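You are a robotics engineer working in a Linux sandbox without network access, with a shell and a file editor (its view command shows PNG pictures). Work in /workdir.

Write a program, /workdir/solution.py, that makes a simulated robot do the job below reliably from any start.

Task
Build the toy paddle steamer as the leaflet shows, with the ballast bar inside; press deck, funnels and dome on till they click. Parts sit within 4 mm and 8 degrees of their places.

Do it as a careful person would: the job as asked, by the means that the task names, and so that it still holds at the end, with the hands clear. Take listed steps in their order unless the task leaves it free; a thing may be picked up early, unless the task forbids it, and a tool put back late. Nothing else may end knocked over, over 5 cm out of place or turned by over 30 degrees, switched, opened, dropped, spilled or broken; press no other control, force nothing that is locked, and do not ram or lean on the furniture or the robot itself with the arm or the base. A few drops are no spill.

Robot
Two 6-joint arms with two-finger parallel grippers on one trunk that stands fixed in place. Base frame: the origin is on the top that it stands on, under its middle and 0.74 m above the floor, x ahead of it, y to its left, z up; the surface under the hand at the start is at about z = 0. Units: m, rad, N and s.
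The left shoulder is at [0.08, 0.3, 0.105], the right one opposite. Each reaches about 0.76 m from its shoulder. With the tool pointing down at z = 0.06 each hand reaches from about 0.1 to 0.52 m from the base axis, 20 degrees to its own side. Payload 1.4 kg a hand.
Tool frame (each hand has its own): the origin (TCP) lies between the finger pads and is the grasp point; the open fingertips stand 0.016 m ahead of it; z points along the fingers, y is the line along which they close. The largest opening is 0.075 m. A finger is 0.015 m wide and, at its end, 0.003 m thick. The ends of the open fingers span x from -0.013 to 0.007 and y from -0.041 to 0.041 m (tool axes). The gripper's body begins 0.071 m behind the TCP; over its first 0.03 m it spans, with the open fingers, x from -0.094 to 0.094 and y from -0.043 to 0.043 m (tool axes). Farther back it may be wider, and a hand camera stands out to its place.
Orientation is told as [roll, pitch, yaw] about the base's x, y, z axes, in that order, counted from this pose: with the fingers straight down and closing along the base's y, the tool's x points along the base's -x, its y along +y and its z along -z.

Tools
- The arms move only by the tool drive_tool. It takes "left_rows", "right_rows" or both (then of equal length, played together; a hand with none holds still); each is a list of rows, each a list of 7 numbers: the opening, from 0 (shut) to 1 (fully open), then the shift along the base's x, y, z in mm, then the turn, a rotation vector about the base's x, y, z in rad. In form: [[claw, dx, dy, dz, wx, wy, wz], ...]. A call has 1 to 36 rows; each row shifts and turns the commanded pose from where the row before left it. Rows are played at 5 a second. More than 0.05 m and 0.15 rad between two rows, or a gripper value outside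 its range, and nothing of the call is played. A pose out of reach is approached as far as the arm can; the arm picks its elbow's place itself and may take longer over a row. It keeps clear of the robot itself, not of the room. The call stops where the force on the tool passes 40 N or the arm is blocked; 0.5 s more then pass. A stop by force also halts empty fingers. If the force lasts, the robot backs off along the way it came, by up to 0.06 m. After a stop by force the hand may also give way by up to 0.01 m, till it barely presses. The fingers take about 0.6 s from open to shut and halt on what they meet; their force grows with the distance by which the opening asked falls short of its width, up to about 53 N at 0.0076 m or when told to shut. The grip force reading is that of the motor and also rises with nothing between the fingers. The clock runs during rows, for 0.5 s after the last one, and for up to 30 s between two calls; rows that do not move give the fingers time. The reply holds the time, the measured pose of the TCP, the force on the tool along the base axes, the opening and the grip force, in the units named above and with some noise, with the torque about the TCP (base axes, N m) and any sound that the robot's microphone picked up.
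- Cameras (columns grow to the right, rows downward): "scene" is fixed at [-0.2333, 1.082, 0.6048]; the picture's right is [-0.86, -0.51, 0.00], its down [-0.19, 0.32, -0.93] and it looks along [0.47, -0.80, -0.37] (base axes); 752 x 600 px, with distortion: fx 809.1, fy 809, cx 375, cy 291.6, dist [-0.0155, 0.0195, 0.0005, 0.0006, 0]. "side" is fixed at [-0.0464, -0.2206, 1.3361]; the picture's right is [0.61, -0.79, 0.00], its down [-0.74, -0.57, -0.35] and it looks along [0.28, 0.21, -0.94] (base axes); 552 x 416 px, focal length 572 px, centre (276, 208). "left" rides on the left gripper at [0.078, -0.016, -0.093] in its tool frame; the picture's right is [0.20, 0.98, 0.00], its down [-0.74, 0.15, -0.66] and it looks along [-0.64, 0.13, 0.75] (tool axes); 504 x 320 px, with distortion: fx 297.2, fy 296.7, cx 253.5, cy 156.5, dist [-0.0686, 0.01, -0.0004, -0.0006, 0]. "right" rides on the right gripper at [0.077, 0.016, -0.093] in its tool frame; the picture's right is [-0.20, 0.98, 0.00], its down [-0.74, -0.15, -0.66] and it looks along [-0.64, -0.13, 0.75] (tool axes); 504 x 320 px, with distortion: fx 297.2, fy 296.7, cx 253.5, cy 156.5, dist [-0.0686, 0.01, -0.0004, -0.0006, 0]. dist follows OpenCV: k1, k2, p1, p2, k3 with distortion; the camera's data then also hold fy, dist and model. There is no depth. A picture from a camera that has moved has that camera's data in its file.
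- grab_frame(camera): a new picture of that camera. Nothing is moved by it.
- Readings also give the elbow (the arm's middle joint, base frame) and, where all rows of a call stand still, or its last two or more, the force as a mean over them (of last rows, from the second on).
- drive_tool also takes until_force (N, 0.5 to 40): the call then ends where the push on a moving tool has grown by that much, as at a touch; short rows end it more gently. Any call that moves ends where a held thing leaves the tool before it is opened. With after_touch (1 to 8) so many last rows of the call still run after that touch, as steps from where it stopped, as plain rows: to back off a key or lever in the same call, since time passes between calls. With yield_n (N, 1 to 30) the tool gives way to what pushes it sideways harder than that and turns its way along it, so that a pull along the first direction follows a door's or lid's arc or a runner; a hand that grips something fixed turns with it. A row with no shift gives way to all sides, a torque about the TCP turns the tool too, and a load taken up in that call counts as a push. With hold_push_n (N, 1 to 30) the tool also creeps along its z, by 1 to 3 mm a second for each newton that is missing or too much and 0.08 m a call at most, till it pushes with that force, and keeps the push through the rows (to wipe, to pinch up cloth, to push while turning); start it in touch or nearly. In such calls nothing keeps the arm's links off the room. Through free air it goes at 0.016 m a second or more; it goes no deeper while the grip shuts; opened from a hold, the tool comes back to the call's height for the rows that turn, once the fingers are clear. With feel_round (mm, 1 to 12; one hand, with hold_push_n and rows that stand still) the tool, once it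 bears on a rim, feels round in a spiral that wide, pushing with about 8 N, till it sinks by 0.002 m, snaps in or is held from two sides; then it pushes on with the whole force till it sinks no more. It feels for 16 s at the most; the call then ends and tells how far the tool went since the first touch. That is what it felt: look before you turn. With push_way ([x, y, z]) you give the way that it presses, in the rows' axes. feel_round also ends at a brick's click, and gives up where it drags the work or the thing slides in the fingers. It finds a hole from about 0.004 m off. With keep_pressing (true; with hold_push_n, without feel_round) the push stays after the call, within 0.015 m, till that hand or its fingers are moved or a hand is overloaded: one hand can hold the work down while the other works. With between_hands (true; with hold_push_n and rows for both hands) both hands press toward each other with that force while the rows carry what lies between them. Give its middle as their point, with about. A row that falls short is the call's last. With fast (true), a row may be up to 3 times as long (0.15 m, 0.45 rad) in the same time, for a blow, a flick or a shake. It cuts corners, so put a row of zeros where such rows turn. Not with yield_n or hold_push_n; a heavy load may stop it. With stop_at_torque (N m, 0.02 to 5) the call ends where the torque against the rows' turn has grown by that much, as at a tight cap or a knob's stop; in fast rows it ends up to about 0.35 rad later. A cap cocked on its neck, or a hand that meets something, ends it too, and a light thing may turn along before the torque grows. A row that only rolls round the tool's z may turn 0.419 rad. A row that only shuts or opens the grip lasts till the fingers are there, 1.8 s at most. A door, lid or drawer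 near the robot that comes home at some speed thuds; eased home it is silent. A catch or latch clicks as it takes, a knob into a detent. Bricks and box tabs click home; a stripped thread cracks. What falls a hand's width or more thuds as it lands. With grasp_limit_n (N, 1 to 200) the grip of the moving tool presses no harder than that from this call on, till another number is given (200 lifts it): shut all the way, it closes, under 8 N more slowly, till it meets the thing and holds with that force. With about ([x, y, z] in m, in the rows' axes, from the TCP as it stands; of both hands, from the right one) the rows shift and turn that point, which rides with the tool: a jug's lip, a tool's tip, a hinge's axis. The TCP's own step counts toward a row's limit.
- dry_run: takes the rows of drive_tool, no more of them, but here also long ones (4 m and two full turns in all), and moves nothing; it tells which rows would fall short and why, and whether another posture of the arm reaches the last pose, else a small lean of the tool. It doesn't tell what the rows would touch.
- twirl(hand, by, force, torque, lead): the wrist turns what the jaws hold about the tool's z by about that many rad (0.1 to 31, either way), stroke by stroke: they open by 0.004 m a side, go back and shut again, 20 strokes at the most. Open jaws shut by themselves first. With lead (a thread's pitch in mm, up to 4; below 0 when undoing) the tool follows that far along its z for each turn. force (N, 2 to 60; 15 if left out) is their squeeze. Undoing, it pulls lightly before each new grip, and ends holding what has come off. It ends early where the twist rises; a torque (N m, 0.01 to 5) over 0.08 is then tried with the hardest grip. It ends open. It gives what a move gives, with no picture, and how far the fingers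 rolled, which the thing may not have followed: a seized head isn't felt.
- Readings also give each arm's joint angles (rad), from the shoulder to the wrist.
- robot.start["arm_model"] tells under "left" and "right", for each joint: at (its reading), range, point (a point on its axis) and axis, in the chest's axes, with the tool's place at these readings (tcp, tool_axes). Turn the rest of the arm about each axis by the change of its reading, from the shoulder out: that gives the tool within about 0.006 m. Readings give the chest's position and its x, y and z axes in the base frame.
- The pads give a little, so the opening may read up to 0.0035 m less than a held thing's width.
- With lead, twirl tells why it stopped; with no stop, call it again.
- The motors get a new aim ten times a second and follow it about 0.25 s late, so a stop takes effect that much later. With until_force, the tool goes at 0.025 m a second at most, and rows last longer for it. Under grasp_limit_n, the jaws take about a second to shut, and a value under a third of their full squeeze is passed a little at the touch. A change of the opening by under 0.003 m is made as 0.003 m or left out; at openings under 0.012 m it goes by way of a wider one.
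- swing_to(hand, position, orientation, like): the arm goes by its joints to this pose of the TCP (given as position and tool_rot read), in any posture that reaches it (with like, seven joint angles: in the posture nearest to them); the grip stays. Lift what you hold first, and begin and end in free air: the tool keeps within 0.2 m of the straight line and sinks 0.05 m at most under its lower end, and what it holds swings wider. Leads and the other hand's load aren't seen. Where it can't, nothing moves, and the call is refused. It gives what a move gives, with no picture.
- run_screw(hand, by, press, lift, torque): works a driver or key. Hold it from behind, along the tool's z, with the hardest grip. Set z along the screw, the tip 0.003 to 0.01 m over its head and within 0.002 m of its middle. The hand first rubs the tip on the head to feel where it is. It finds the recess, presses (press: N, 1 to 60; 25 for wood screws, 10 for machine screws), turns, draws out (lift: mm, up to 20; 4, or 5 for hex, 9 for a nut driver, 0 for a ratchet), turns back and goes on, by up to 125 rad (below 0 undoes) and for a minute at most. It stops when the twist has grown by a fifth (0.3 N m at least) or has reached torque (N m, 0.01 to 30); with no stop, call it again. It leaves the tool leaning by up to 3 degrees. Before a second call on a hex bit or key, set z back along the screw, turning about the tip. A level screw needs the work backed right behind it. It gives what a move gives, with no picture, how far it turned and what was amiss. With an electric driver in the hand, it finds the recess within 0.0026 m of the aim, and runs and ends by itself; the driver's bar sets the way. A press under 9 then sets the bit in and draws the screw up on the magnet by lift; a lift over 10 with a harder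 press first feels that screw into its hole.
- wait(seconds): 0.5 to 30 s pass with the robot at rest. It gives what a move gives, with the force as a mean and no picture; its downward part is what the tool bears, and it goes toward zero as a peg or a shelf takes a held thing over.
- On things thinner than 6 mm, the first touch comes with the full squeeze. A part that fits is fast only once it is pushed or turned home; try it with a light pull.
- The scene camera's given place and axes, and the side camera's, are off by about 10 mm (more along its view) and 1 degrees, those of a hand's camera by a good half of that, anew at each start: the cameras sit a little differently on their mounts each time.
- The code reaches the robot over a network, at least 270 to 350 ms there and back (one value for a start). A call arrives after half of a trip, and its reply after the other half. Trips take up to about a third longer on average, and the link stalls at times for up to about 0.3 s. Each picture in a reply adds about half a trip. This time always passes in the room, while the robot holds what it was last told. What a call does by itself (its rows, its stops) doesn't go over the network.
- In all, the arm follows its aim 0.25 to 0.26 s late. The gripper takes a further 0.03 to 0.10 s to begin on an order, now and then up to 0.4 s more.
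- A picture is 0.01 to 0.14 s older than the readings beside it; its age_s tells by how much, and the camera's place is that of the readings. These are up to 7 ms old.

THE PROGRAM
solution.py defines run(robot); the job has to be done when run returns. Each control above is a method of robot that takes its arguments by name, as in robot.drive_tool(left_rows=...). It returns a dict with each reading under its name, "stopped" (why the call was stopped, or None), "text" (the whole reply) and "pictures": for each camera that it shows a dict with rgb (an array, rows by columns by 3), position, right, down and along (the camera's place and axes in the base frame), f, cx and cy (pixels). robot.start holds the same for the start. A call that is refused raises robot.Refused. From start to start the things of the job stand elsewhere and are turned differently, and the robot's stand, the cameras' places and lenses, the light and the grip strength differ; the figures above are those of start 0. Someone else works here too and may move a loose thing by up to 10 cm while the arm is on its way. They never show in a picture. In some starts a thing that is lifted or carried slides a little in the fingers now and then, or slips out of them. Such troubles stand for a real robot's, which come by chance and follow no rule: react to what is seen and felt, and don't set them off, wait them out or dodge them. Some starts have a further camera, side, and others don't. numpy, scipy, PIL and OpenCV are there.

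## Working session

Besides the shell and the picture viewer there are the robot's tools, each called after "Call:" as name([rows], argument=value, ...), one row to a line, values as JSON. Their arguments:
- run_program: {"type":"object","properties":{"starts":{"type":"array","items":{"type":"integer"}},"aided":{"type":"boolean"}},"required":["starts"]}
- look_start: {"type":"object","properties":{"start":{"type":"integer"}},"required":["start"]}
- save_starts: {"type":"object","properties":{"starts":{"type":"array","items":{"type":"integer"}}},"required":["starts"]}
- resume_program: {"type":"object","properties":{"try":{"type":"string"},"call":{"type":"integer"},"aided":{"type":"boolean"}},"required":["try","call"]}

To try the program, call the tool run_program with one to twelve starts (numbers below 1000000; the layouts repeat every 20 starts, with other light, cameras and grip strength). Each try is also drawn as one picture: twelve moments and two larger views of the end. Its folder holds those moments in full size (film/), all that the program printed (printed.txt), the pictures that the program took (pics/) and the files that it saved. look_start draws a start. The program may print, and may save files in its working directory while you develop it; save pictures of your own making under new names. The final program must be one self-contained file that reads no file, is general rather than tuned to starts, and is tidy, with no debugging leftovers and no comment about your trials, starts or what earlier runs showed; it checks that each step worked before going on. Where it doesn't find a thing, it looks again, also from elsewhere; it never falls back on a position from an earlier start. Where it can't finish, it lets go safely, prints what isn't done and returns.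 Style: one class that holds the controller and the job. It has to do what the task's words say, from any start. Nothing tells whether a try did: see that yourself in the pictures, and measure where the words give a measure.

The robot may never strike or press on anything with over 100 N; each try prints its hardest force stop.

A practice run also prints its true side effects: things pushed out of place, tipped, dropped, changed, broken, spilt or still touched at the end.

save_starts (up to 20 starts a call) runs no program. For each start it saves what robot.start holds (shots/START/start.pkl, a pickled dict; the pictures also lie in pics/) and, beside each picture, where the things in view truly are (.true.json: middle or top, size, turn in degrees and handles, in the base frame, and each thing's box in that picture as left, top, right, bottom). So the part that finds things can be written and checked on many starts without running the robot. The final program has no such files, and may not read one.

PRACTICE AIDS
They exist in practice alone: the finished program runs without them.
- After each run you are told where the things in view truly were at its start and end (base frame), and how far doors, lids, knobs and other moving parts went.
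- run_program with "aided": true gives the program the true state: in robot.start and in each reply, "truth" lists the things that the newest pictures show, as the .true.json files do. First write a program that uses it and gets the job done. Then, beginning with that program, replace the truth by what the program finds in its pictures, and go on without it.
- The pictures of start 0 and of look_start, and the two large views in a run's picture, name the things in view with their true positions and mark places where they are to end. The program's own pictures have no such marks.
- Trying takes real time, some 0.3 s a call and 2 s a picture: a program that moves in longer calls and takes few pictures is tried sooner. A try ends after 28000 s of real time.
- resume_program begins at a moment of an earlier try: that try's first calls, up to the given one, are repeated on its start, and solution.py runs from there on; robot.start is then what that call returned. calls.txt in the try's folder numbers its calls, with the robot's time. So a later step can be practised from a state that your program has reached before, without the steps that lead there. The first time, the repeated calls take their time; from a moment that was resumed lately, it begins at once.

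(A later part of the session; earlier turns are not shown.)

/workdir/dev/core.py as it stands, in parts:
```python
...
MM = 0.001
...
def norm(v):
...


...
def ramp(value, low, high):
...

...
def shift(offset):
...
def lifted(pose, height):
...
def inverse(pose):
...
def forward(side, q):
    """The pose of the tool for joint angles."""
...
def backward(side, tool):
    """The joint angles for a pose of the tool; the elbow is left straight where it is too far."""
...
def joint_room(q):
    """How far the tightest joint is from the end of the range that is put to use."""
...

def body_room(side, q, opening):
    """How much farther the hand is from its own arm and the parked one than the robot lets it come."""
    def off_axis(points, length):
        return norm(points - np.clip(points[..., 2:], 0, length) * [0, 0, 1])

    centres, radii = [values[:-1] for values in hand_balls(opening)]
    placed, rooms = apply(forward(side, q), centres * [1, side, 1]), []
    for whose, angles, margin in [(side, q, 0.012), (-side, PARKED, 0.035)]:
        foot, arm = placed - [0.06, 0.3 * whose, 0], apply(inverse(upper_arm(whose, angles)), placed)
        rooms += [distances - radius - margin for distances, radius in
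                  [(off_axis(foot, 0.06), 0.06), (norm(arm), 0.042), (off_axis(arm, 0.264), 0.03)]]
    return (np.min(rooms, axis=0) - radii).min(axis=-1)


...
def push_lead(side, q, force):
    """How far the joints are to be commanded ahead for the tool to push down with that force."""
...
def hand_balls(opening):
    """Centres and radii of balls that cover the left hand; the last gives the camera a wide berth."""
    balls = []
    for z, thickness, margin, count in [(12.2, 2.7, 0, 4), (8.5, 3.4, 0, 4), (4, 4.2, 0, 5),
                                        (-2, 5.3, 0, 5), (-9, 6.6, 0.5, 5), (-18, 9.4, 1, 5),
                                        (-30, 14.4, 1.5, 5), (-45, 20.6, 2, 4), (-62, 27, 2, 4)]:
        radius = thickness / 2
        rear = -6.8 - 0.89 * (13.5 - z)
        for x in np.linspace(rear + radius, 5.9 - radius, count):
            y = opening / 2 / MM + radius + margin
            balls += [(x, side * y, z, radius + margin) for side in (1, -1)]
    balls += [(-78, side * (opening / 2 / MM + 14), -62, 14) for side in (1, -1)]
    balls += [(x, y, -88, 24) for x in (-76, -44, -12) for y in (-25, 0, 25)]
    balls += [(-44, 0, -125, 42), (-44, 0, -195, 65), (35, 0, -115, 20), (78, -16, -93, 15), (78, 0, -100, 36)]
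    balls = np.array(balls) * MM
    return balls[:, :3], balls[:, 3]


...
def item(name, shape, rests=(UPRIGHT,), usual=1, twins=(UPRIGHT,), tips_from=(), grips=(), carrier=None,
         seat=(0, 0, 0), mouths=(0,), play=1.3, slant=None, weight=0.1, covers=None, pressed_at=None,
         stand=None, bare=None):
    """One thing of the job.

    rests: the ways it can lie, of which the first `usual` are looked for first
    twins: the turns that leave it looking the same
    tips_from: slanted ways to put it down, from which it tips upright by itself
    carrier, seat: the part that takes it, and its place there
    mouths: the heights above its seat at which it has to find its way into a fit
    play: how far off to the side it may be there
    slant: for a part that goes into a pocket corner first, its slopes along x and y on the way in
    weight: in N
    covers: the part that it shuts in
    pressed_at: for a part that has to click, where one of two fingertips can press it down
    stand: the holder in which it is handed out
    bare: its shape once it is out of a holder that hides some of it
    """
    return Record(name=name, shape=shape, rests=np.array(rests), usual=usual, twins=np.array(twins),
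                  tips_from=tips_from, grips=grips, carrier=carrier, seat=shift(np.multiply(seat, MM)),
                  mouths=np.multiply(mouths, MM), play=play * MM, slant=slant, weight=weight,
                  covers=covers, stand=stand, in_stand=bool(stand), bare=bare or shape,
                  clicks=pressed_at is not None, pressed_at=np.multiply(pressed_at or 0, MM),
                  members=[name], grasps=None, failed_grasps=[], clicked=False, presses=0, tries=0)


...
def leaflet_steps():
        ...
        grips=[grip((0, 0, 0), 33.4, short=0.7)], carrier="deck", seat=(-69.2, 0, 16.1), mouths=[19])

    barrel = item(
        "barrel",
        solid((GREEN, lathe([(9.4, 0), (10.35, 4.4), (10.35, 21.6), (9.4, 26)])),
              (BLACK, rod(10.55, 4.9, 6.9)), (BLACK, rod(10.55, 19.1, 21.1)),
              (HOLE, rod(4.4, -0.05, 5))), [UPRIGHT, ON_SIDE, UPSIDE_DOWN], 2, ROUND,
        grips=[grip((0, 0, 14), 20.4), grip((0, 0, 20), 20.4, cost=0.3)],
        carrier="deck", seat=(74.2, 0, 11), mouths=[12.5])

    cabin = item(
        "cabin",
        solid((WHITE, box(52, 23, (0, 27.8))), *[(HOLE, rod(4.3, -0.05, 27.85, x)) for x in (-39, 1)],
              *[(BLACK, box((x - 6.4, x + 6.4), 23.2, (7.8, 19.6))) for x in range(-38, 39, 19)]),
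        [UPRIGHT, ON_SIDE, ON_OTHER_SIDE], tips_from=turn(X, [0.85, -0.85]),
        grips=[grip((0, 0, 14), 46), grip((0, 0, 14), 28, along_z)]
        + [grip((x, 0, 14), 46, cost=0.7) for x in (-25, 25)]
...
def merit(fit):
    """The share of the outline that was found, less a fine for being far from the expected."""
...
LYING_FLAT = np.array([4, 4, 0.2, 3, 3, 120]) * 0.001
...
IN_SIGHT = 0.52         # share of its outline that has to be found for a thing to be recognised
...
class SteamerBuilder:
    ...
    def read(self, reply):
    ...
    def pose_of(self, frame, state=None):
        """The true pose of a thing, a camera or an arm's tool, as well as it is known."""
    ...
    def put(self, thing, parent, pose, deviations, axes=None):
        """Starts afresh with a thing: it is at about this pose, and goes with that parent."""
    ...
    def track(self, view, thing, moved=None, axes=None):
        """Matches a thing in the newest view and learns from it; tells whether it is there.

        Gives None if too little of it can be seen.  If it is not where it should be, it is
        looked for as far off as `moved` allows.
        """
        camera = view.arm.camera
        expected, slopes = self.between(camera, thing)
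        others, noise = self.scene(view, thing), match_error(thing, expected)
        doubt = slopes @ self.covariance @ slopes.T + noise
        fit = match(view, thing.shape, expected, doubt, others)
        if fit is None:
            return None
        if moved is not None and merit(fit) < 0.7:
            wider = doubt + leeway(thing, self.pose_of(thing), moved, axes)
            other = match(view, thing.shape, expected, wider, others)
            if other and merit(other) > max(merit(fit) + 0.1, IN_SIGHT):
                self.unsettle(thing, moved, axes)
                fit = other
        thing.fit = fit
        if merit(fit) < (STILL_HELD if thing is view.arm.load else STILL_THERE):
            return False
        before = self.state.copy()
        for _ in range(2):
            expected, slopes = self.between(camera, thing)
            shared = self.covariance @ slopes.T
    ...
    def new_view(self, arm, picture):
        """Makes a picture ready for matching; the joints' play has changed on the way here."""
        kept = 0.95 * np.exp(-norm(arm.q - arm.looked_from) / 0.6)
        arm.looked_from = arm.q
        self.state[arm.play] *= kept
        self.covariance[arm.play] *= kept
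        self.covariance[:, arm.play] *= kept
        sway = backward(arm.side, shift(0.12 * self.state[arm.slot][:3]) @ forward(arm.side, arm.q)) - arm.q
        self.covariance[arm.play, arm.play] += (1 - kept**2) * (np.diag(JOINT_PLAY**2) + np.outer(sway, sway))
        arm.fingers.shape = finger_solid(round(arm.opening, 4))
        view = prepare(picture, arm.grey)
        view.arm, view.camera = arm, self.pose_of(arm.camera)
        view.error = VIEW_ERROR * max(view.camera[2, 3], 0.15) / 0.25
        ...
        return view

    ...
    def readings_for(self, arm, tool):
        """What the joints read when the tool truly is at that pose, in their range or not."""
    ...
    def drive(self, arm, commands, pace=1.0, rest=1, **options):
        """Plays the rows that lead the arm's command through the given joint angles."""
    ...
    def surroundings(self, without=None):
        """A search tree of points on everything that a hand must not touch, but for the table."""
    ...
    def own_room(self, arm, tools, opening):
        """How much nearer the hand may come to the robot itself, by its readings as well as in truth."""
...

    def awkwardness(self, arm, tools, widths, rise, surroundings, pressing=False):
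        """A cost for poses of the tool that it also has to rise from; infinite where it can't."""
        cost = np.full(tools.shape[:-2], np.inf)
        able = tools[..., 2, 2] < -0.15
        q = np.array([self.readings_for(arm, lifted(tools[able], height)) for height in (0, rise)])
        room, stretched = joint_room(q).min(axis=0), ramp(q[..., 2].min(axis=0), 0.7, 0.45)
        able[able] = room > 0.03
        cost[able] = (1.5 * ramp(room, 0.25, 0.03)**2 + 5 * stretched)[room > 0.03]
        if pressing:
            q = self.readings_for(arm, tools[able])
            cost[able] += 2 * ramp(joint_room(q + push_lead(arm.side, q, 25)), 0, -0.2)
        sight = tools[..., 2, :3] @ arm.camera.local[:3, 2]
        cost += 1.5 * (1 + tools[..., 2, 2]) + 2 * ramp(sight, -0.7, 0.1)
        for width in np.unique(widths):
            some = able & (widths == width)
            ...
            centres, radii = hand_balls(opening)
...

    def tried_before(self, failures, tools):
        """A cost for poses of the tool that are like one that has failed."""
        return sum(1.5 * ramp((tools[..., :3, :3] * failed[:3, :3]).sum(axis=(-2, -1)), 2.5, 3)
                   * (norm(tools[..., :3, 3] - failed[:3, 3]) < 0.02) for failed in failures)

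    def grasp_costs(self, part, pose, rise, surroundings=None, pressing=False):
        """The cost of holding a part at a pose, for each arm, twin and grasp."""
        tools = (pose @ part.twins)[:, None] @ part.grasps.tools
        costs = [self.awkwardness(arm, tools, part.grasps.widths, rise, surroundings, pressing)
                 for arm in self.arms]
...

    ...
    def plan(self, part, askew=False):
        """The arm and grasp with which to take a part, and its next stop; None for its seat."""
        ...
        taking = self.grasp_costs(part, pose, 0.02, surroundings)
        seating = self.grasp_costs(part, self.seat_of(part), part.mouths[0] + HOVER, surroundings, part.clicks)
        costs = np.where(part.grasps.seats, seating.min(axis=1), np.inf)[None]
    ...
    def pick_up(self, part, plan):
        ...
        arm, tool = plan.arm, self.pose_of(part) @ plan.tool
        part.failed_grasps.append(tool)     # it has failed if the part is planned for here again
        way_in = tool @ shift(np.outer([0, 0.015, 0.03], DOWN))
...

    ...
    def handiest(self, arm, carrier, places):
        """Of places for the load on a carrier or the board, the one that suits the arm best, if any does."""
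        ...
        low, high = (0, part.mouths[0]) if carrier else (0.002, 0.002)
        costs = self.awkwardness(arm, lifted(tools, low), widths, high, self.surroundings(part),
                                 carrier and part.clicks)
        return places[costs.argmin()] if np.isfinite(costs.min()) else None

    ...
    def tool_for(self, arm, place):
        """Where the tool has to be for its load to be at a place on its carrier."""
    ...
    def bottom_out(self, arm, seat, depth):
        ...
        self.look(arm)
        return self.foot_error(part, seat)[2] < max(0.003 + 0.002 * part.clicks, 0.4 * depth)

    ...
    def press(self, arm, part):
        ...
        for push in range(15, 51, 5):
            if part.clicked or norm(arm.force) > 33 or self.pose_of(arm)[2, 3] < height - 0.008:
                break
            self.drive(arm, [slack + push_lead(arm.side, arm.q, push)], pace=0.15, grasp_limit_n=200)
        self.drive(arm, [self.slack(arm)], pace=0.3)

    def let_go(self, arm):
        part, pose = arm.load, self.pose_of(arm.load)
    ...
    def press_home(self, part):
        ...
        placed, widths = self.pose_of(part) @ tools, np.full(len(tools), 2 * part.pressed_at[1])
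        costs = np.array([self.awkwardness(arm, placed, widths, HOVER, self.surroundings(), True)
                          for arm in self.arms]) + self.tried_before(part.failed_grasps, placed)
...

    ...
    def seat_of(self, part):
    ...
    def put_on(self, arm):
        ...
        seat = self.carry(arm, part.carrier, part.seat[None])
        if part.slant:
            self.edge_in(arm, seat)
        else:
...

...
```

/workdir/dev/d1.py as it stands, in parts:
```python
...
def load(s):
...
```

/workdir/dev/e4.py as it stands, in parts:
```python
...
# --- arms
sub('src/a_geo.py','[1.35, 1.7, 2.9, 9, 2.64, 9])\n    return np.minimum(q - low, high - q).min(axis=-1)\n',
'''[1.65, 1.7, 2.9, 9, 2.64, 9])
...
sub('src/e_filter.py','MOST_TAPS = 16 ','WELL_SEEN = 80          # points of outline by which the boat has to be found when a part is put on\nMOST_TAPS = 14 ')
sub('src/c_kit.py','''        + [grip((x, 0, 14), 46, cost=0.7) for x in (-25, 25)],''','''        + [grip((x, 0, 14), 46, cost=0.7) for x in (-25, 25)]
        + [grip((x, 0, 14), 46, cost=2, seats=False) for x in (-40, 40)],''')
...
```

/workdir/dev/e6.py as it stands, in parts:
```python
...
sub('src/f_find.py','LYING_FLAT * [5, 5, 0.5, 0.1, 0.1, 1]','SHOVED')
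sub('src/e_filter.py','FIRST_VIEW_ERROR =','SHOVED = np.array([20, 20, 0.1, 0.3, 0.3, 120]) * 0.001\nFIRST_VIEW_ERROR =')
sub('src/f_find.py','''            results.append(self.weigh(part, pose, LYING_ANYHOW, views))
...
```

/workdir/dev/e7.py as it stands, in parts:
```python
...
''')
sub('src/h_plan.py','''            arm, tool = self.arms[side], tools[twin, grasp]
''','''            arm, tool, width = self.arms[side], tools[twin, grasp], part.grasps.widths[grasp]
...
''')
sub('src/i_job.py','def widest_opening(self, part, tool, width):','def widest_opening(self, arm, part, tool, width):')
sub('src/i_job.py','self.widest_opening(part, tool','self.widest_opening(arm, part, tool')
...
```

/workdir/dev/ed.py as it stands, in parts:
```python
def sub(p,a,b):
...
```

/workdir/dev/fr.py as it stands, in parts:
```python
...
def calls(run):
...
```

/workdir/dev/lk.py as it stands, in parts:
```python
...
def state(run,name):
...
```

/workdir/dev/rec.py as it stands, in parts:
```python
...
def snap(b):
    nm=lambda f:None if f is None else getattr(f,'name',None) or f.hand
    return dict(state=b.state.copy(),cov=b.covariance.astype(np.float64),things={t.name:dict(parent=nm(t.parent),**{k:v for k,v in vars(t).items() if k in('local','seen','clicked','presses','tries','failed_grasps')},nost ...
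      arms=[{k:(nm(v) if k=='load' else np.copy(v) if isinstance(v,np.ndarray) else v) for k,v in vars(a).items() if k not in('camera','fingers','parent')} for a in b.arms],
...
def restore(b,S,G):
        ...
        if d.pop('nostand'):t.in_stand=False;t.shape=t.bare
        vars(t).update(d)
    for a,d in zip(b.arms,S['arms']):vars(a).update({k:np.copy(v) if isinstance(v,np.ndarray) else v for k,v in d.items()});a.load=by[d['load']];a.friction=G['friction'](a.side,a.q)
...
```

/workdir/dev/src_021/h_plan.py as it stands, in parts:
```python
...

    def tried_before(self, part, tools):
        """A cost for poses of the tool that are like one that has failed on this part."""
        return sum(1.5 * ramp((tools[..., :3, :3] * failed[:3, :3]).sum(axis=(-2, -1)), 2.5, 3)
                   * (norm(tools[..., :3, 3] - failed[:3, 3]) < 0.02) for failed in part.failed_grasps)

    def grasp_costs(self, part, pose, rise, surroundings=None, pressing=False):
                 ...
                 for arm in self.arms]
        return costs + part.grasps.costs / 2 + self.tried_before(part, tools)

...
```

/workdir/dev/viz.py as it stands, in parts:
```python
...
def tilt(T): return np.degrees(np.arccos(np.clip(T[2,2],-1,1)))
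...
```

View /workdir/v/a.png

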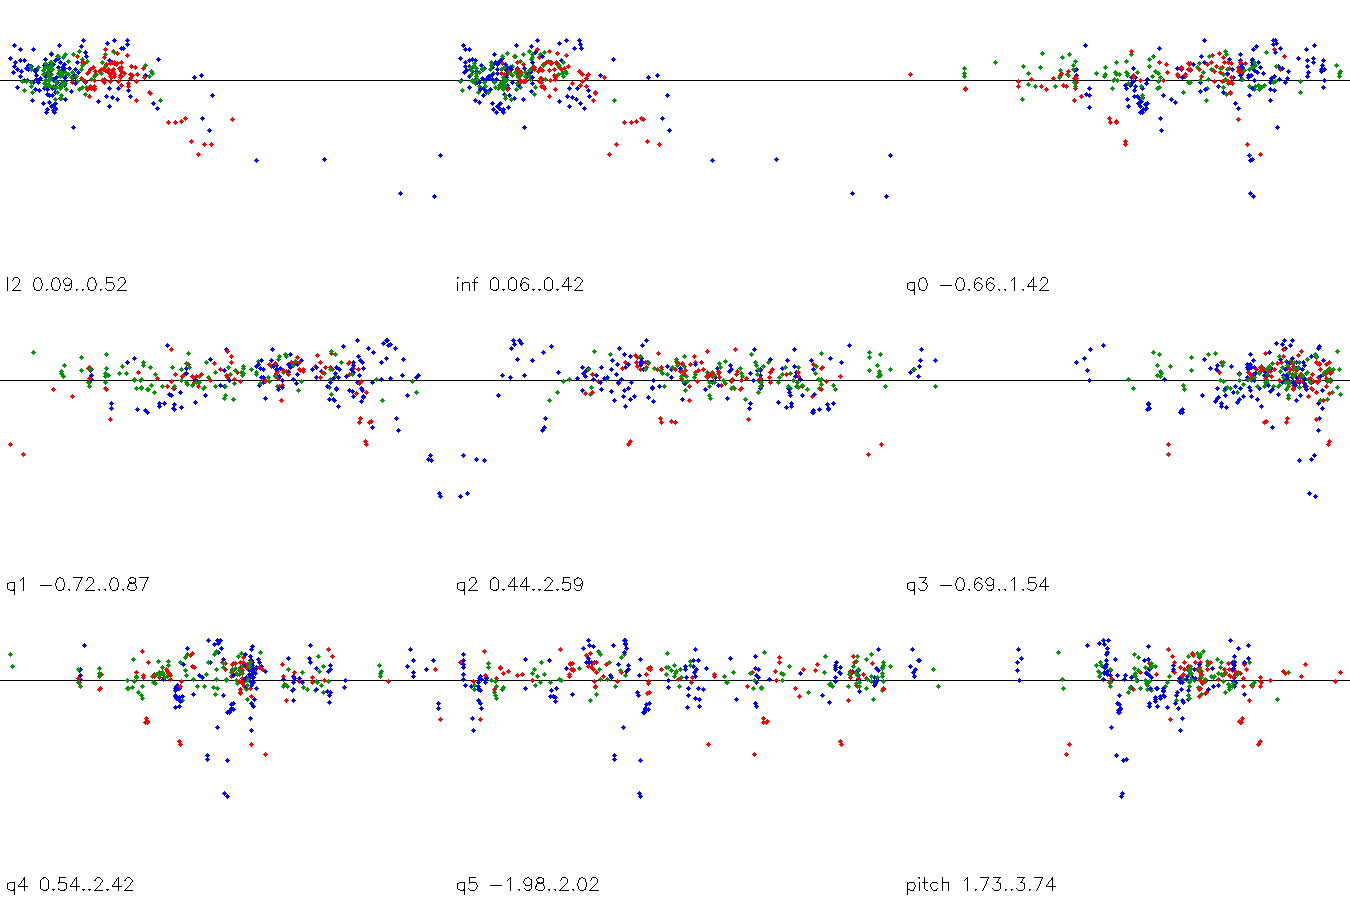

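```bash
cd /workdir/dev; export OMP_NUM_THREADS=1; cat > fx2.py <<'E'
import pickle,numpy as np,cv2
from core import *
np.set_printoptions(precision=2,suppress=True,linewidth=200)
D=pickle.load(open('fx0.pkl','rb'))+pickle.load(open('fx1.pkl','rb'))
D=[d for d in D if abs(d[3])>.016 and d[6]>70];print(len(D))
D+=[('029_start126',496,1,-.034,np.array([0.723,0.912,0.811,1.275,1.062,-0.609]),np.array([.021,0,0]),100,'x')]
X=np.array([d[5] for d in D]);Q=np.array([d[4] for d in D]);c=np.array([d[3] for d in D]);runs=np.array([d[0]+str(d[2]) for d in D])
def jac(q):
    T=forward(1,q[:,None]+1e-5*np.eye(7,6,-1));w=Rotation.from_matrix((T[:,1:,:3,:3]@np.swapaxes(T[:,:1,:3,:3],-1,-2)).reshape(-1,3,3)).as_rotvec().reshape(-1,6,3)
    return np.swapaxes(np.concatenate([T[:,1:,:3,3]-T[:,:1,:3,3],w],-1),1,2)/1e-5
def u(q,lam):
    J=jac(q);return (np.swapaxes(J,1,2)@np.linalg.inv(J@np.swapaxes(J,1,2)+lam**2*np.eye(6)))[:,:,0]*c[:,None]
def score(P):
    r=(X-P)[:,0]*1e3
    for k in set(runs):r[runs==k]-=np.median(r[runs==k])
    return r
print('none %.2f'%score(0*X).std())
res=[]
for lam in (1e-4,.01,.02,.03,.05):
  for cap in (.19,.2,.21,.22,.23,.24,.25):
    U=u(Q,lam);s=np.minimum(1,cap/norm(U));base=forward(1,Q)[:,:3,3]+c[:,None]*[1,0,0]
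    A=((s-1)*c)[:,None]*[1,0,0];B=forward(1,Q+s[:,None]*U)[:,:3,3]-base
    q=Q.copy()
    for _ in range(10):U2=u(q,lam);q=.5*q+.5*(Q+np.minimum(1,cap/norm(U2))[:,None]*U2)
    C=forward(1,q)[:,:3,3]-base
    Ue=backward(1,shift(c[:,None]*[1,0,0])@forward(1,Q))-Q;se=np.minimum(1,cap/norm(Ue))
    E=forward(1,Q+se[:,None]*Ue)[:,:3,3]-base;F=((se-1)*c)[:,None]*[1,0,0]
    res+=[(score(P).std(),n,lam,cap,score(P)) for n,P in zip('ABCEF',(A,B,C,E,F))]
for n in 'ABCEF':
    r=min((x for x in res if x[1]==n),key=lambda x:x[0]);print(r[:4],np.sort(r[4])[[0,1,2,3,-4,-3,-2,-1]],r[4][-1].round(1))
r=min(res,key=lambda x:x[0])[4]
for i in np.argsort(-abs(r))[:8]:print(D[i][0],D[i][1],Q[i],X[i]*1e3,r[i].round(1),D[i][7])
E
python fx2.py
```

```text
874
none 1.93
(np.float64(1.4429016442270455), 'A', 0.02, 0.21) [-18.2   -5.01  -4.83  -4.17   3.29   3.89   5.63   7.38] 5.6
(np.float64(1.4338436945765525), 'B', 0.02, 0.21) [-11.55  -4.58  -4.49  -4.43   4.06   4.12   6.52   7.1 ] 6.5
(np.float64(1.5348996064055824), 'C', 0.03, 0.21) [-11.45  -7.97  -6.49  -5.88   4.59   5.33   7.18   9.19] 9.2
(np.float64(1.7295780117075783), 'E', 0.0001, 0.24) [-10.79  -5.18  -4.2   -4.11   9.93  10.69  10.88  12.2 ] 9.6
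(np.float64(1.8741343087559337), 'F', 0.0001, 0.23) [-18.28  -8.06  -6.35  -5.09  11.01  12.34  12.54  13.62] 9.3
024_start90 571 [ 0.88  0.99  0.24  1.43  1.38 -0.66] [-18.96  -1.17  -1.32] -11.6 hull
026_start110 759 [ 1.25  0.24  2.09 -0.57  2.25  0.17] [ 8.48 -2.23 -0.33] 7.1 roof
029_start126 496 [ 0.72  0.91  0.81  1.27  1.06 -0.61] [21.  0.  0.] 6.5 x
024_start86 232 [ 0.93 -0.35  1.88  1.41  2.42 -1.79] [ 5.13  0.6  -0.51] -4.6 cabin
026_start110 792 [ 0.46 -0.22  2.21  0.72  1.51 -0.26] [-3.07 -2.36  0.17] -4.5 wheelhouse
026_start110 1087 [ 0.47 -0.25  2.23  0.72  1.52 -0.23] [-2.98 -2.32 -0.09] -4.4 wheelhouse
029_start130 625 [ 0.45 -0.21  2.2   0.71  1.49 -0.28] [-3.28 -0.93  0.17] -4.2 wheelhouse
029_start126 235 [0.13 0.28 1.59 1.45 1.75 1.63] [ 2.77  0.39 -0.04] 4.1 cabin
```

```bash
cd /workdir/dev; cat ed.py pl.py; grep -h "plan barrel" ../runs/02[3-9]*/log.txt | cut -c1-110 | awk '{ if ($6>2) print}' | head -20; grep -l "examine barrel.* t90" ../runs/02[3-9]*/log.txt
```

```text
def sub(p,a,b):
    p='/workdir/'+p;s=open(p).read();assert a in s,(p,a);open(p,'w').write(s.replace(a,b))
def fn(p,name,new):
    """replace a whole def"""
    import re
    p='/workdir/'+p;s=open(p).read();m=re.search(r'^( *)def %s\(.*?(?=^\n+(?: {0,%%d}\S|\Z)|\Z)'%name%len(re.search(r'^( *)def %s\('%name,s,re.M)[1]),s,re.M|re.S)
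    open(p,'w').write(s[:m.start()]+(new.strip('\n')+'\n'+s[m.end():] if new else s[m.end():].lstrip('\n')))
"""plan from snapshots with a fake dry_run: pl.py run ..."""
from lk import *
np.set_printoptions(precision=2,suppress=True,linewidth=170)
import re
for run in sys.argv[1:]:
    seen=set();tot=0
    for m in re.finditer(r'plan ([a-z ]+) #(\d+)(?:x(\d+))? (\w+ cost ([\d.]+) w\d+ tilt \d+) stop (.)',open(f'../runs/{run}/log.txt').read()):
        name,n=m[1],int(m[2])-int(m[3] or 1)
        if name in seen:continue
        seen.add(name);b=state(run,'plan_%d'%n);p=b.by[name.split()[0]];t=time.time()
        asked=[0];b.make_room_for=lambda arm:asked.append(1);b.robot.dry_run=lambda **k:dict(text='')
        try:r=b.plan(p);T=b.pose_of(p)@r.tool;new='%s cost %.2f w%.0f tilt %.0f'%(r.arm.hand,r.cost,r.width*1000,np.degrees(np.arccos(-T[2,2])))
        except RuntimeError as e:print(run,name,e,sum(asked),'%.1fs'%(time.time()-t));continue
        tot+=time.time()-t
        if abs(r.cost-float(m[5]))>.3 or sum(asked)>1:print(run[-2:],name,m[4],m[6]=='(','->',new,r.stop is not None,'own %.0f'%(b.own_room(r.arm,T,.05)*1000),'asked',sum(asked),'%.1fs'%(time.time()-t))
    print('  total %.0f'%tot)
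 plan barrel #229 right cost 7.13 w20 tilt 15 stop (array([ 296. , -293. ,   19.5]), np.float64(0.0))
 plan barrel #258 right cost 2.91 w20 tilt 40 stop None
 plan barrel #263 right cost 6.71 w20 tilt 0 stop (array([ 355.2, -202.5,   19.5]), np.float64(0.0)) [2s]
 plan barrel #288x2 left cost 2.71 w20 tilt 40 stop None
 plan barrel #239 right cost 6.64 w20 tilt 0 stop (array([ 358. , -175. ,   19.5]), np.float64(0.0)) [2s]
 plan barrel #263 right cost 2.66 w20 tilt 40 stop None
 plan barrel #326x3 right cost 6.97 w20 tilt 10 stop (array([ 296. , -293. ,   19.5]), np.float64(0.0)) [4s]
 plan barrel #351 right cost 2.92 w20 tilt 40 stop None
 plan barrel #248 right cost 6.65 w20 tilt 0 stop (array([ 335.2, -212.5,   19.5]), np.float64(0.0)) [3s]
 plan barrel #272x2 left cost 2.67 w20 tilt 40 stop None
 plan barrel #313 right cost 2.70 w20 tilt 40 stop None
 plan barrel #284 right cost 6.57 w20 tilt 0 stop (array([ 364. , -185. ,   19.5]), np.float64(0.0)) [3s]
 plan barrel #308 right cost 2.56 w20 tilt 40 stop None
 plan barrel #441 left cost 6.53 w20 tilt 0 stop (array([454. , 385. ,  19.5]), np.float64(0.0)) [3s]
 plan barrel #466 left cost 2.54 w20 tilt 40 stop None
 plan barrel #338x2 left cost 6.68 w20 tilt 0 stop (array([396. , 241. ,  19.5]), np.float64(0.0)) [3s]
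 plan barrel #361 left cost 2.66 w20 tilt 40 stop None
 plan barrel #263 right cost 6.90 w20 tilt 0 stop (array([ 286. , -293. ,   19.5]), np.float64(0.0)) [3s]
 plan barrel #288 right cost 2.89 w20 tilt 40 stop None
 plan barrel #727 right cost 4.35 w20 tilt 40 stop None [3s]
../runs/023_start63/log.txt
../runs/023_start73/log.txt
../runs/023_start78/log.txt
../runs/024_start83/log.txt
../runs/025_start93/log.txt
../runs/025_start98/log.txt
../runs/026_start110/log.txt
../runs/026_start119/log.txt
../runs/029_start123/log.txt
../runs/029_start133/log.txt
```

```bash
cd /workdir/dev; export OMP_NUM_THREADS=1; cat > t1.py <<'E'
from lk import *
b=state('029_start132','carry_757');arm=b.arms[1];p=arm.load
T=b.seat_of(p)@p.twins@inverse(arm.hold)
print('tilt',np.degrees(np.arccos(-T[0,2,2])),T[0,2,2])
q=b.readings_for(arm,T);print(joint_room(q));print(b.own_room(arm,T,.03)*1e3)
E
python t1.py; grep "plan front" ../runs/029_start132/log.txt; grep -n "front funnel\|pop\|snap" ../runs/029_start131/log.txt | grep -v "look\|recog" | cut -c1-150;
```

```text
tilt 60.29307790251104 -0.4955636071362668
[-1.03 -1.08 -1.1  -1.11 -1.11 -1.09 -1.06 -1.02 -0.94 -0.75 -0.13  0.03  0.02 -0.4  -0.72 -0.96 -0.98 -0.74 -0.42  0.03  0.01 -0.19 -0.85 -0.97]
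[ 31.24  11.19  -9.84 -23.13 -22.82  -8.6   12.36  32.56  51.87  32.15  55.43  97.06 142.33 145.46 111.6   89.92  87.86 108.01 144.2  171.62 164.58 131.21  76.49  52.63]
 plan front funnel #746 right cost 4.20 w22 tilt 30 stop None [2s]
 plan front funnel #814 right cost 3.26 w22 tilt 10 stop None
174:   !! 190 None ['heard: snap']
478:> mount front funnel #584 t=1214
479: > locate front funnel #584 t=1214
483:  examine front funnel #590x6 True [ 368.5 -141.1   20. ] y26 t90 truth [ 368. -141.   20.] y-155 t90 est-true [ 0.5 -0.1 -0. ]
484: plan front funnel #591 right cost 2.95 w22 tilt 30 stop None
485: > pick_up front funnel #591 t=1225
502:   !! 618 None ['heard: snap']
505:  foot_error front funnel #619 [0.1 1.  1.6] turn [-27.9 -46.6 -47.4] truth [299. -65. 109.] y-149 t3 est-true [-0.4  0.  -0.9]
506: > press right front funnel #619 t=1281
509:   !! 621 None ['heard: pop']
514: inspect front funnel right #627x4 None off [0.3 0.  2.2] 1 [298.9 -65.5 109.4] y-86 t0 truth [299. -66. 110.] y-149 t0 est-true [-0.1  0.5 -0.6]
515: > press_home front funnel #627 t=1294
522:  > press right front funnel #638 t=1314
523:   !! 639 None ['heard: snap']
529:  inspect front funnel right #645x4 None off [-0.1 -0.2  0.9] 1 [299.1 -65.3 108.1] y-86 t0 truth [299. -66. 108.] y-149 t0 est-true [0.1 0.7 0.1]
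592:   !! 726 None ['heard: snap']
```

```bash
cd /workdir/dev; export OMP_NUM_THREADS=1; python - <<'E'
import pickle,glob,collections
c=collections.Counter()
for f in glob.glob('../runs/02[3-9]*/calls.pkl'):
    for n,name,kw,r in pickle.load(open(f,'rb')):
        if r.get('heard'):c[name,str(r['heard'])]+=1
print(c)
C=pickle.load(open('../runs/029_start131/calls.pkl','rb'))
print([sorted(r) for n,name,kw,r in C if name=='grab_frame'][0])
E
sed -n '410,477p' ../runs/029_start131/log.txt | grep -v "look\|recog\|line_up" | cut -c1-150;
```

```text
Counter({('drive_tool', 'snap'): 197, ('drive_tool', 'thud'): 5, ('drive_tool', 'pop'): 1})
['stopped', 'taken', 'truth']
 > press right rear funnel #506 t=1065
  drive right #507 [282.5 -26.2 112. ] F[-1.4 -0.4 10.4] w20.8
  drive right #508 [281.2 -25.6 108.8] F[ 0.6 -0.1 16. ] w20.8
  drive right #509 [279.5 -26.5 104.6] F[ 0.  -0.6 19.4] w20.8
  drive right #510 [285.1 -26.2 115.2] F[-0.7 -4.   1.5] w20.8
 > let_go right #510 t=1078
  set_opening right 0.0308 #512 F[ 0.3 -2.8 -2.9] w30.7 g0
  glide right #513 miss [ 1.6 -0.8  2.3 -0.1 -2.9 -4.9] F[ 2.  -0.4 -5.4] w30.7
 inspect rear funnel right #518x5 None off [ 0.1 -0.   1.1] 2 [293.1 -26.  108.3] y-88 t0 truth [293. -26. 108.] y-151 t0 est-true [0.1 0.  0.3]
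 > press_home rear funnel #518 t=1092
  glide right #521 miss [ 1.  -0.4 -1.8 -7.2  2.1 -0.2] F[6.5 4.8 5.3] w14.4
  glide right #522 miss [-0.2  1.5  0.8 -1.1  0.5  4.5] F[4.  5.1 3.3] w14.4
  sink right #527x3 False left 145.8 F[-1.7 -3.1  2.1] w14.4
  > press right rear funnel #527 t=1107
   drive right #528 [294.4 -21.4 145.3] F[ 0.   0.9 13.7] w14.4
   drive right #529 [294.7 -21.9 144.6] F[-2.  -3.2 15.6] w14.4
   drive right #530 [294.  -21.4 144. ] F[-1.5 -1.8 21. ] w14.4
   drive right #531 [293.6 -22.4 139.3] F[-0.7 -0.9 24. ] w14.4
   drive right #532 [292.  -21.1 138.2] F[-0.1 -0.9 27.3] w14.4
   drive right #533 [292.4 -21.4 137.7] F[-1.4 -0.7 33.6] w14.4
   drive right #534 [294.9 -22.  146.3] F[-1.1 -2.3  3.7] w14.4
  glide right #535 miss [ 0.2  0.5 -1.4 -0.  -1.5  0.5] F[-0.2  0.2 -3.6] w14.4
  inspect rear funnel right #539x4 None off [-0.  -0.   0.9] 1 [293.8 -26.1 108.1] y-88 t0 truth [293. -27. 108.] y-151 t0 est-true [0.8 0.9 0.1]
> mount rear funnel #539 t=1128
 > press_home rear funnel #539 t=1128
  glide right #542 miss [ -1.8  -0.4   1.  -11.7  -2.3   3.5] F[1.7 4.2 1.5] w15.4
  glide right #543 miss [ -1.7  -0.   -0.9 -11.7  -1.1   5.6] F[3.1 6.3 3.9] w15.4
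  sink right #551x3 False left 146.1 F[-5.2 -5.7  0.1] w15.4
  > press right rear funnel #551 t=1149
   drive right #552 [296.9 -25.4 145. ] F[-3.1 -3.2 10.5] w15.4
   drive right #553 [296.4 -25.1 144.5] F[-1.9 -2.6 15.8] w15.4
   drive right #554 [296.4 -25.3 144. ] F[-0.9 -1.5 20.5] w15.4
   drive right #555 [296.3 -25.8 138.9] F[-1.2 -1.7 24.7] w15.4
   drive right #556 [295.6 -26.1 138.3] F[-0.4 -2.5 28.7] w15.4
   drive right #557 [294.9 -25.6 137.8] F[-0.8 -2.5 31.4] w15.0
   drive right #558 [297.1 -25.7 146.2] F[2.7 2.5 8.3] w15.4
  glide right #559 miss [ 1.4 -1.3 -1.  -8.  -0.  -0.9] F[ 1.3 -1.  -3.6] w15.4
  inspect rear funnel right #563x4 None off [ 0.1 -0.2  1.1] 4 [293.2 -26.  108.3] y-88 t0 truth [293. -26. 108.] y-151 t0 est-true [ 0.2 -0.   0.3]
> mount rear funnel #563 t=1170
 > press_home rear funnel #563 t=1170
  glide right #566 miss [ 0.8 -0.4  0.   0.9  1.2  5.1] F[-1.2  0.4  2.4] w14.7
  glide right #567 miss [ 3.1 -0.6  0.3  3.1  0.2  1.6] F[7.  1.9 2.7] w14.7
  sink right #574x3 False left 147.1 F[-6.1 -4.   2. ] w14.4
  > press right rear funnel #574 t=1194
   drive right #575 [292.1 -25.4 145. ] F[-2.8 -1.3 11.1] w14.7
   drive right #576 [292.  -25.4 144.1] F[-1.9 -1.3 16.8] w14.4
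   drive right #577 [291.3 -25.2 143.5] F[-3.6 -0.8 20.6] w14.4
   drive right #578 [291.2 -26.4 138.8] F[-1.3 -0.6 23.4] w14.4
   drive right #579 [292.2 -24.4 147.3] F[-1.5 -1.8  4.2] w14.4
  glide right #580 miss [-1.2 -0.1 -1.1 -1.   5.8  7.8] F[-0.1  0.1 -2. ] w14.7
  inspect rear funnel right #584x4 None off [-0.2 -0.1  0.8] 10 [293.2 -26.  108. ] y-88 t1 truth [293. -26. 108.] y-150 t0 est-true [0.2 0.  0. ]
```

```bash
cd /workdir/dev; export OMP_NUM_THREADS=1; cat > e8.py <<'E'
from ed import *
# 1 press at least once
sub('src/i_job.py','''            if part.clicked or norm(arm.force) > 33 or self.pose_of(arm)[2, 3] < height - 0.008:
                break
            self.drive(arm, [slack + push_lead(arm.side, arm.q, push)], pace=0.15, grasp_limit_n=200)
''','''            self.drive(arm, [slack + push_lead(arm.side, arm.q, push)], pace=0.15, grasp_limit_n=200)
            if part.clicked or norm(arm.force) > 33 or self.pose_of(arm)[2, 3] < height - 0.008:
                break
''')
# 2 stricter re-match
sub('src/e_filter.py','''        looked for as far off as `moved` allows.
''','''        looked for as far off as `moved` allows; the less of it shows, the better it has to fit there.
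''')
sub('src/e_filter.py','''            if other and merit(other) > max(merit(fit) + 0.1, IN_SIGHT):
''','''            if other and merit(other) > max(merit(fit) + 0.1 + 180 * thing.shape.radius / other.length, IN_SIGHT):
''')
# 3 drift
sub('src/a_geo.py','''def body_room(''','''def fading(side, q, offset):
    """The share of an arm's offset along x that is lost where the joints have to turn far for it."""
    turns = norm(backward(side, shift([-MM, 0, 0]) @ forward(side, q)) - q) * abs(offset) / MM
    return 1 - 0.22 / np.maximum(turns, 0.22)


def body_room(''')
sub('src/e_filter.py','''        sway = backward(arm.side, shift(0.12 * self.state[arm.slot][:3]) @ forward(arm.side, arm.q)) - arm.q
''','''        offset = self.state[arm.slot][:3]
        unsure = (0.12 + fading(arm.side, arm.q, offset[0])) * offset * -np.sign(offset[0])
        sway = backward(arm.side, shift(unsure) @ forward(arm.side, arm.q)) - arm.q
''')
sub('src/h_plan.py','''    def awkwardness(self, arm, tools, widths, rise, surroundings, pressing=False):
        """A cost for poses of the tool that it also has to rise from; infinite where it can't."""
        cost = np.full(tools.shape[:-2], np.inf)
        able = tools[..., 2, 2] < -0.15
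        q = np.array([self.readings_for(arm, lifted(tools[able], height)) for height in (0, rise)])
        room, stretched = joint_room(q).min(axis=0), ramp(q[..., 2].min(axis=0), 0.7, 0.45)
        able[able] = room > 0.03
        cost[able] = (1.5 * ramp(room, 0.25, 0.03)**2 + 5 * stretched)[room > 0.03]
        if pressing:
            q = self.readings_for(arm, tools[able])
            cost[able] += 2 * ramp(joint_room(q + push_lead(arm.side, q, 25)), 0, -0.2)
        sight = tools[..., 2, :3] @ arm.camera.local[:3, 2]
        cost += 1.5 * (1 + tools[..., 2, 2]) + 2 * ramp(sight, -0.7, 0.1)
''','''    def strain(self, arm, q):
        """A cost for postures near the end of a joint's range or of the arm's reach."""
        room, offset = joint_room(q), abs(self.state[arm.slot][0])
        cost, able = np.interp(room, [0.03, 0.08, 0.15, 0.25], [3, 1, 0.3, 0], left=np.inf), room >= 0.03
        cost[able] += (5 * ramp(q[able, 2], 0.75, 0.45)
                       + 6 * ramp(offset * fading(arm.side, q[able], offset), 0.003, 0.012))
        return cost

    def awkwardness(self, arm, tools, widths, rise, surroundings, seating=None):
        """A cost for poses of the tool that it also has to rise from; infinite where it can't.

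        `seating` is the part that is put on or pressed home at these poses, if any.
        """
        cost, downward = np.full(tools.shape[:-2], np.inf), tools[..., 2, 2] < -0.15
        cost[downward] = np.maximum(*[self.strain(arm, self.readings_for(arm, lifted(tools[downward], height)))
                                      for height in (0, rise)])
        able, sight = np.isfinite(cost), tools[..., 2, :3] @ arm.camera.local[:3, 2]
        cost += 1.5 * (1 + tools[..., 2, 2]) + 2 * ramp(sight, -0.7, 0.1)
        if seating:
            cost += 8 * ramp(sight - seating.sight, 0, 0.3)
        if seating and seating.clicks:
            q = self.readings_for(arm, tools[able])
            cost[able] += 2 * ramp(joint_room(q + push_lead(arm.side, q, 25)), 0, -0.2)
''')
sub('src/h_plan.py','surroundings=None, pressing=False','surroundings=None, seating=None')
sub('src/h_plan.py','rise, surroundings, pressing)','rise, surroundings, seating)')
sub('src/h_plan.py','surroundings, part.clicks)','surroundings, part)')
sub('src/i_job.py','''        costs = self.awkwardness(arm, lifted(tools, low), widths, high, self.surroundings(part),
                                 carrier and part.clicks)
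''','''        costs = (self.awkwardness(arm, lifted(tools, low), widths, high, self.surroundings(part), carrier and part)
                 + self.tried_before(part.failed_grasps, tools))
''')
sub('src/i_job.py','self.surroundings(), True)','self.surroundings(), part)')
sub('src/c_kit.py','''         stand=None, bare=None):''','''         sight=0.35, stand=None, bare=None):''')
sub('src/c_kit.py','''    stand: the holder in''','''    sight: the highest slope (its sine) at which the camera should look while the part is put on
    stand: the holder in''')
sub('src/c_kit.py','covers=covers, stand=stand,','covers=covers, sight=sight, stand=stand,')
sub('src/c_kit.py','seat=(74.2, 0, 11), mouths=[12.5])','seat=(74.2, 0, 11), mouths=[12.5], sight=-0.4)')
# 5
sub('src/i_job.py','max(0.003 + 0.002 * part.clicks, 0.4 * depth)','max(0.005, 0.4 * depth)')
# 6
sub('src/a_geo.py','(-78, side * (opening / 2 / MM + 14), -62, 14)','(-81, side * (opening / 2 / MM + 14), -62, 15)')
# 7
sub('src/i_job.py','''        if part.slant:
            self.edge_in''','''        part.failed_grasps.append(self.tool_for(arm, seat))
        if part.slant:
            self.edge_in''')
E
python e8.py; sed -i 's/failed_grasps/tried_grasps/g' ../src/*.py; sed -i 's/     # it has failed if the part is planned for here again//' ../src/i_job.py; sed -i "s/'failed_grasps')/'tried_grasps')/; s/        vars(t).update(d)/        if 'failed_grasps' in d:d['tried_grasps']=d.pop('failed_grasps')\n        vars(t).update(d)/" rec.py; python - <<'E'
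from ed import *
sub('src/h_plan.py','''    def tried_before(self, failures, tools):
        """A cost for poses of the tool that are like one that has failed."""
        return sum(1.5 * ramp((tools[..., :3, :3] * failed[:3, :3]).sum(axis=(-2, -1)), 2.5, 3)
                   * (norm(tools[..., :3, 3] - failed[:3, 3]) < 0.02) for failed in failures)
''','''    def tried_before(self, part, tools):
        """A cost for poses of the tool that are like one that has been tried on a part in vain."""
        return sum(1.5 * ramp((tools[..., :3, :3] * tried[:3, :3]).sum(axis=(-2, -1)), 2.5, 3)
                   * (norm(tools[..., :3, 3] - tried[:3, 3]) < 0.02) for tried in part.tried_grasps)
''')
sub('src/h_plan.py','tried_before(part.tried_grasps,','tried_before(part,')
sub('src/i_job.py','tried_before(part.tried_grasps,','tried_before(part,')
E
cd ..; sh dev/mk.sh; cd dev; grep -n "^def ramp" -A3 core.py; python pl.py 029_start123 029_start126 029_start130 029_start131 029_start128 029_start125 > p1.txt & python pl.py 029_start133 029_start132 029_start124 029_start127 029_start129 029_start141 025_start98 > p2.txt; wait; cat p1.txt p2.txt
```

```text
39:def ramp(value, low, high):
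40-    return np.clip((value - low) / (high - low), 0, 1)
41-
42-
23 wheelhouse right cost 9.20 w32 tilt 40 True -> right cost 6.09 w32 tilt 20 True own -0 asked 1 0.5s
  total 12
26 ballast bar left cost 1.21 w20 tilt 10 False -> left cost 1.51 w20 tilt 0 False own 156 asked 1 0.4s
26 rear funnel left cost 5.62 w22 tilt 33 False -> right cost 6.97 w22 tilt 10 True own 160 asked 1 2.6s
26 front funnel left cost 7.51 w22 tilt 25 True -> left cost 8.83 w22 tilt 25 True own 161 asked 1 2.3s
  total 13
30 roof right cost 1.98 w52 tilt 21 False -> right cost 2.28 w52 tilt 31 False own 172 asked 1 0.2s
30 front funnel right cost 3.46 w22 tilt 18 False -> right cost 5.76 w22 tilt 25 False own 176 asked 1 1.8s
  total 10
31 rear funnel right cost 3.97 w22 tilt 18 False -> right cost 4.80 w22 tilt 25 False own 162 asked 1 2.5s
  total 10
  total 12
25 front funnel right cost 3.31 w22 tilt 10 False -> right cost 6.51 w22 tilt 0 True own 149 asked 1 2.3s
  total 10
33 lifebuoy right cost 3.42 w33 tilt 1 False -> right cost 3.77 w33 tilt 9 False own 127 asked 1 0.7s
33 front funnel left cost 5.05 w22 tilt 10 False -> left cost 6.53 w22 tilt 0 True own 159 asked 1 2.2s
  total 10
32 front funnel right cost 4.20 w22 tilt 30 False -> right cost 5.77 w22 tilt 30 False own 20 asked 1 2.1s
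  total 11
24 barrel right cost 1.42 w20 tilt 1 False -> right cost 0.52 w20 tilt 19 False own 6 asked 1 1.3s
24 rear funnel left cost 4.49 w22 tilt 25 False -> left cost 5.23 w22 tilt 25 False own 165 asked 1 1.8s
24 front funnel right cost 3.27 w22 tilt 10 False -> right cost 4.18 w22 tilt 25 False own 125 asked 1 2.1s
  total 10
27 front funnel right cost 4.54 w22 tilt 30 False -> right cost 5.26 w22 tilt 30 False own 115 asked 1 2.2s
  total 11
  total 10
  total 12
98 rear funnel right cost 3.46 w22 tilt 10 False -> right cost 3.93 w22 tilt 25 False own 155 asked 1 0.8s
98 front funnel left cost 6.62 w22 tilt 15 True -> left cost 7.04 w22 tilt 15 True own 169 asked 1 2.7s
  total 12
```

```bash
cd /workdir/dev; export OMP_NUM_THREADS=1; cat > pl2.py <<'E'
"""chain of plans: pl2.py part run ..."""
from lk import *
import re
np.set_printoptions(precision=2,suppress=True,linewidth=170)
name=sys.argv[1]
for run in sys.argv[2:]:
    for m in list(re.finditer(r'plan (%s[a-z ]*) #(\d+)(?:x(\d+))?'%name,open(f'../runs/{run}/log.txt').read()))[:2]:
        n=int(m[2])-int(m[3] or 1);b=state(run,'plan_%d'%n);p=b.by[name];b.make_room_for=lambda arm:0;b.robot.dry_run=lambda **k:dict(text='');o=''
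        for _ in range(4):
            r=b.plan(p);T=b.pose_of(p)@r.tool;to=(b.seat_of(p) if r.stop is None else r.stop)
            o+=' | %s %.1f tilt %.0f->%.0f'%(r.arm.hand[0],r.cost,180-tilt(T),180-tilt(to@r.tool))
            if r.stop is None:
                r.arm.load,r.arm.hold,r.arm.opening=p,inverse(r.tool),r.width;S=b.pose_of(p.carrier)@b.handiest(r.arm,p.carrier,p.seat[None])@r.tool
                o+=' sight %.2f q %s'%(S[2,:3]@r.arm.camera.local[:3,2],b.readings_for(r.arm,S));break
            o+=' stop t%.0f'%tilt(r.stop);b.put(p,None,r.stop,LYING_FLAT)
        print(run[-3:],n,o)
E
python pl2.py barrel 029_start123 029_start133 025_start98; python pl2.py wheelhouse 029_start130; python pl2.py dome 029_start130;  python pl2.py roof 029_start130; python pl2.py front 029_start130 029_start125 029_start132 029_start127
```

```text
123 262  | r 7.1 tilt 10->10 stop t90 | r 3.1 tilt 40->50 sight -0.98 q [0.24 0.   2.44 0.45 0.75 1.91]
123 287  | r 4.5 tilt 42->50 sight -0.98 q [0.22 0.01 2.45 0.45 0.75 1.89]
133 250  | r 6.7 tilt 0->0 stop t90 | l 2.7 tilt 40->50 sight -0.98 q [ 1.22  0.4   1.92  0.69  2.45 -1.74]
133 275  | l 2.7 tilt 40->50 sight -0.98 q [ 1.22  0.4   1.92  0.69  2.45 -1.74]
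t98 283  | r 6.6 tilt 0->0 stop t90 | r 2.6 tilt 40->50 sight -0.98 q [ 1.23  0.29  2.05  0.61  2.43 -1.65]
t98 307  | r 2.6 tilt 40->50 sight -0.98 q [ 1.23  0.29  2.06  0.62  2.43 -1.64]
130 622  | r 1.2 tilt 20->20 sight -0.49 q [ 0.99  0.73  0.87  1.14  1.41 -0.55]
130 701  | l 1.1 tilt 31->30 sight -0.98 q [ 0.27 -0.01  2.06  0.86  1.06  1.85]
130 747  | r 1.4 tilt 13->30 sight -0.33 q [ 0.95  0.55  1.13  0.93  1.3  -0.55]
130 365  | r 2.3 tilt 31->30 sight -0.33 q [ 0.99  0.68  1.07  0.84  1.31 -0.53]
130 562  | r 5.8 tilt 25->70 sight 0.34 q [ 1.24  0.25  2.02 -0.35  2.25  0.3 ]
125 427  | r 6.5 tilt 0->0 stop t90 | r 2.5 tilt 40->50 sight -0.98 q [0.25 0.27 1.9  0.93 0.72 1.59]
132 745  | r 5.6 tilt 30->60 sight -0.93 q [0.49 0.29 2.02 0.56 0.56 2.02]
132 813  | r 4.0 tilt 25->70 sight 0.35 q [ 1.11 -0.09  2.42 -0.25  2.11  0.25]
127 475  | r 5.3 tilt 30->60 sight -0.93 q [ 1.26  0.52  1.64  0.91  2.58 -1.66]
```

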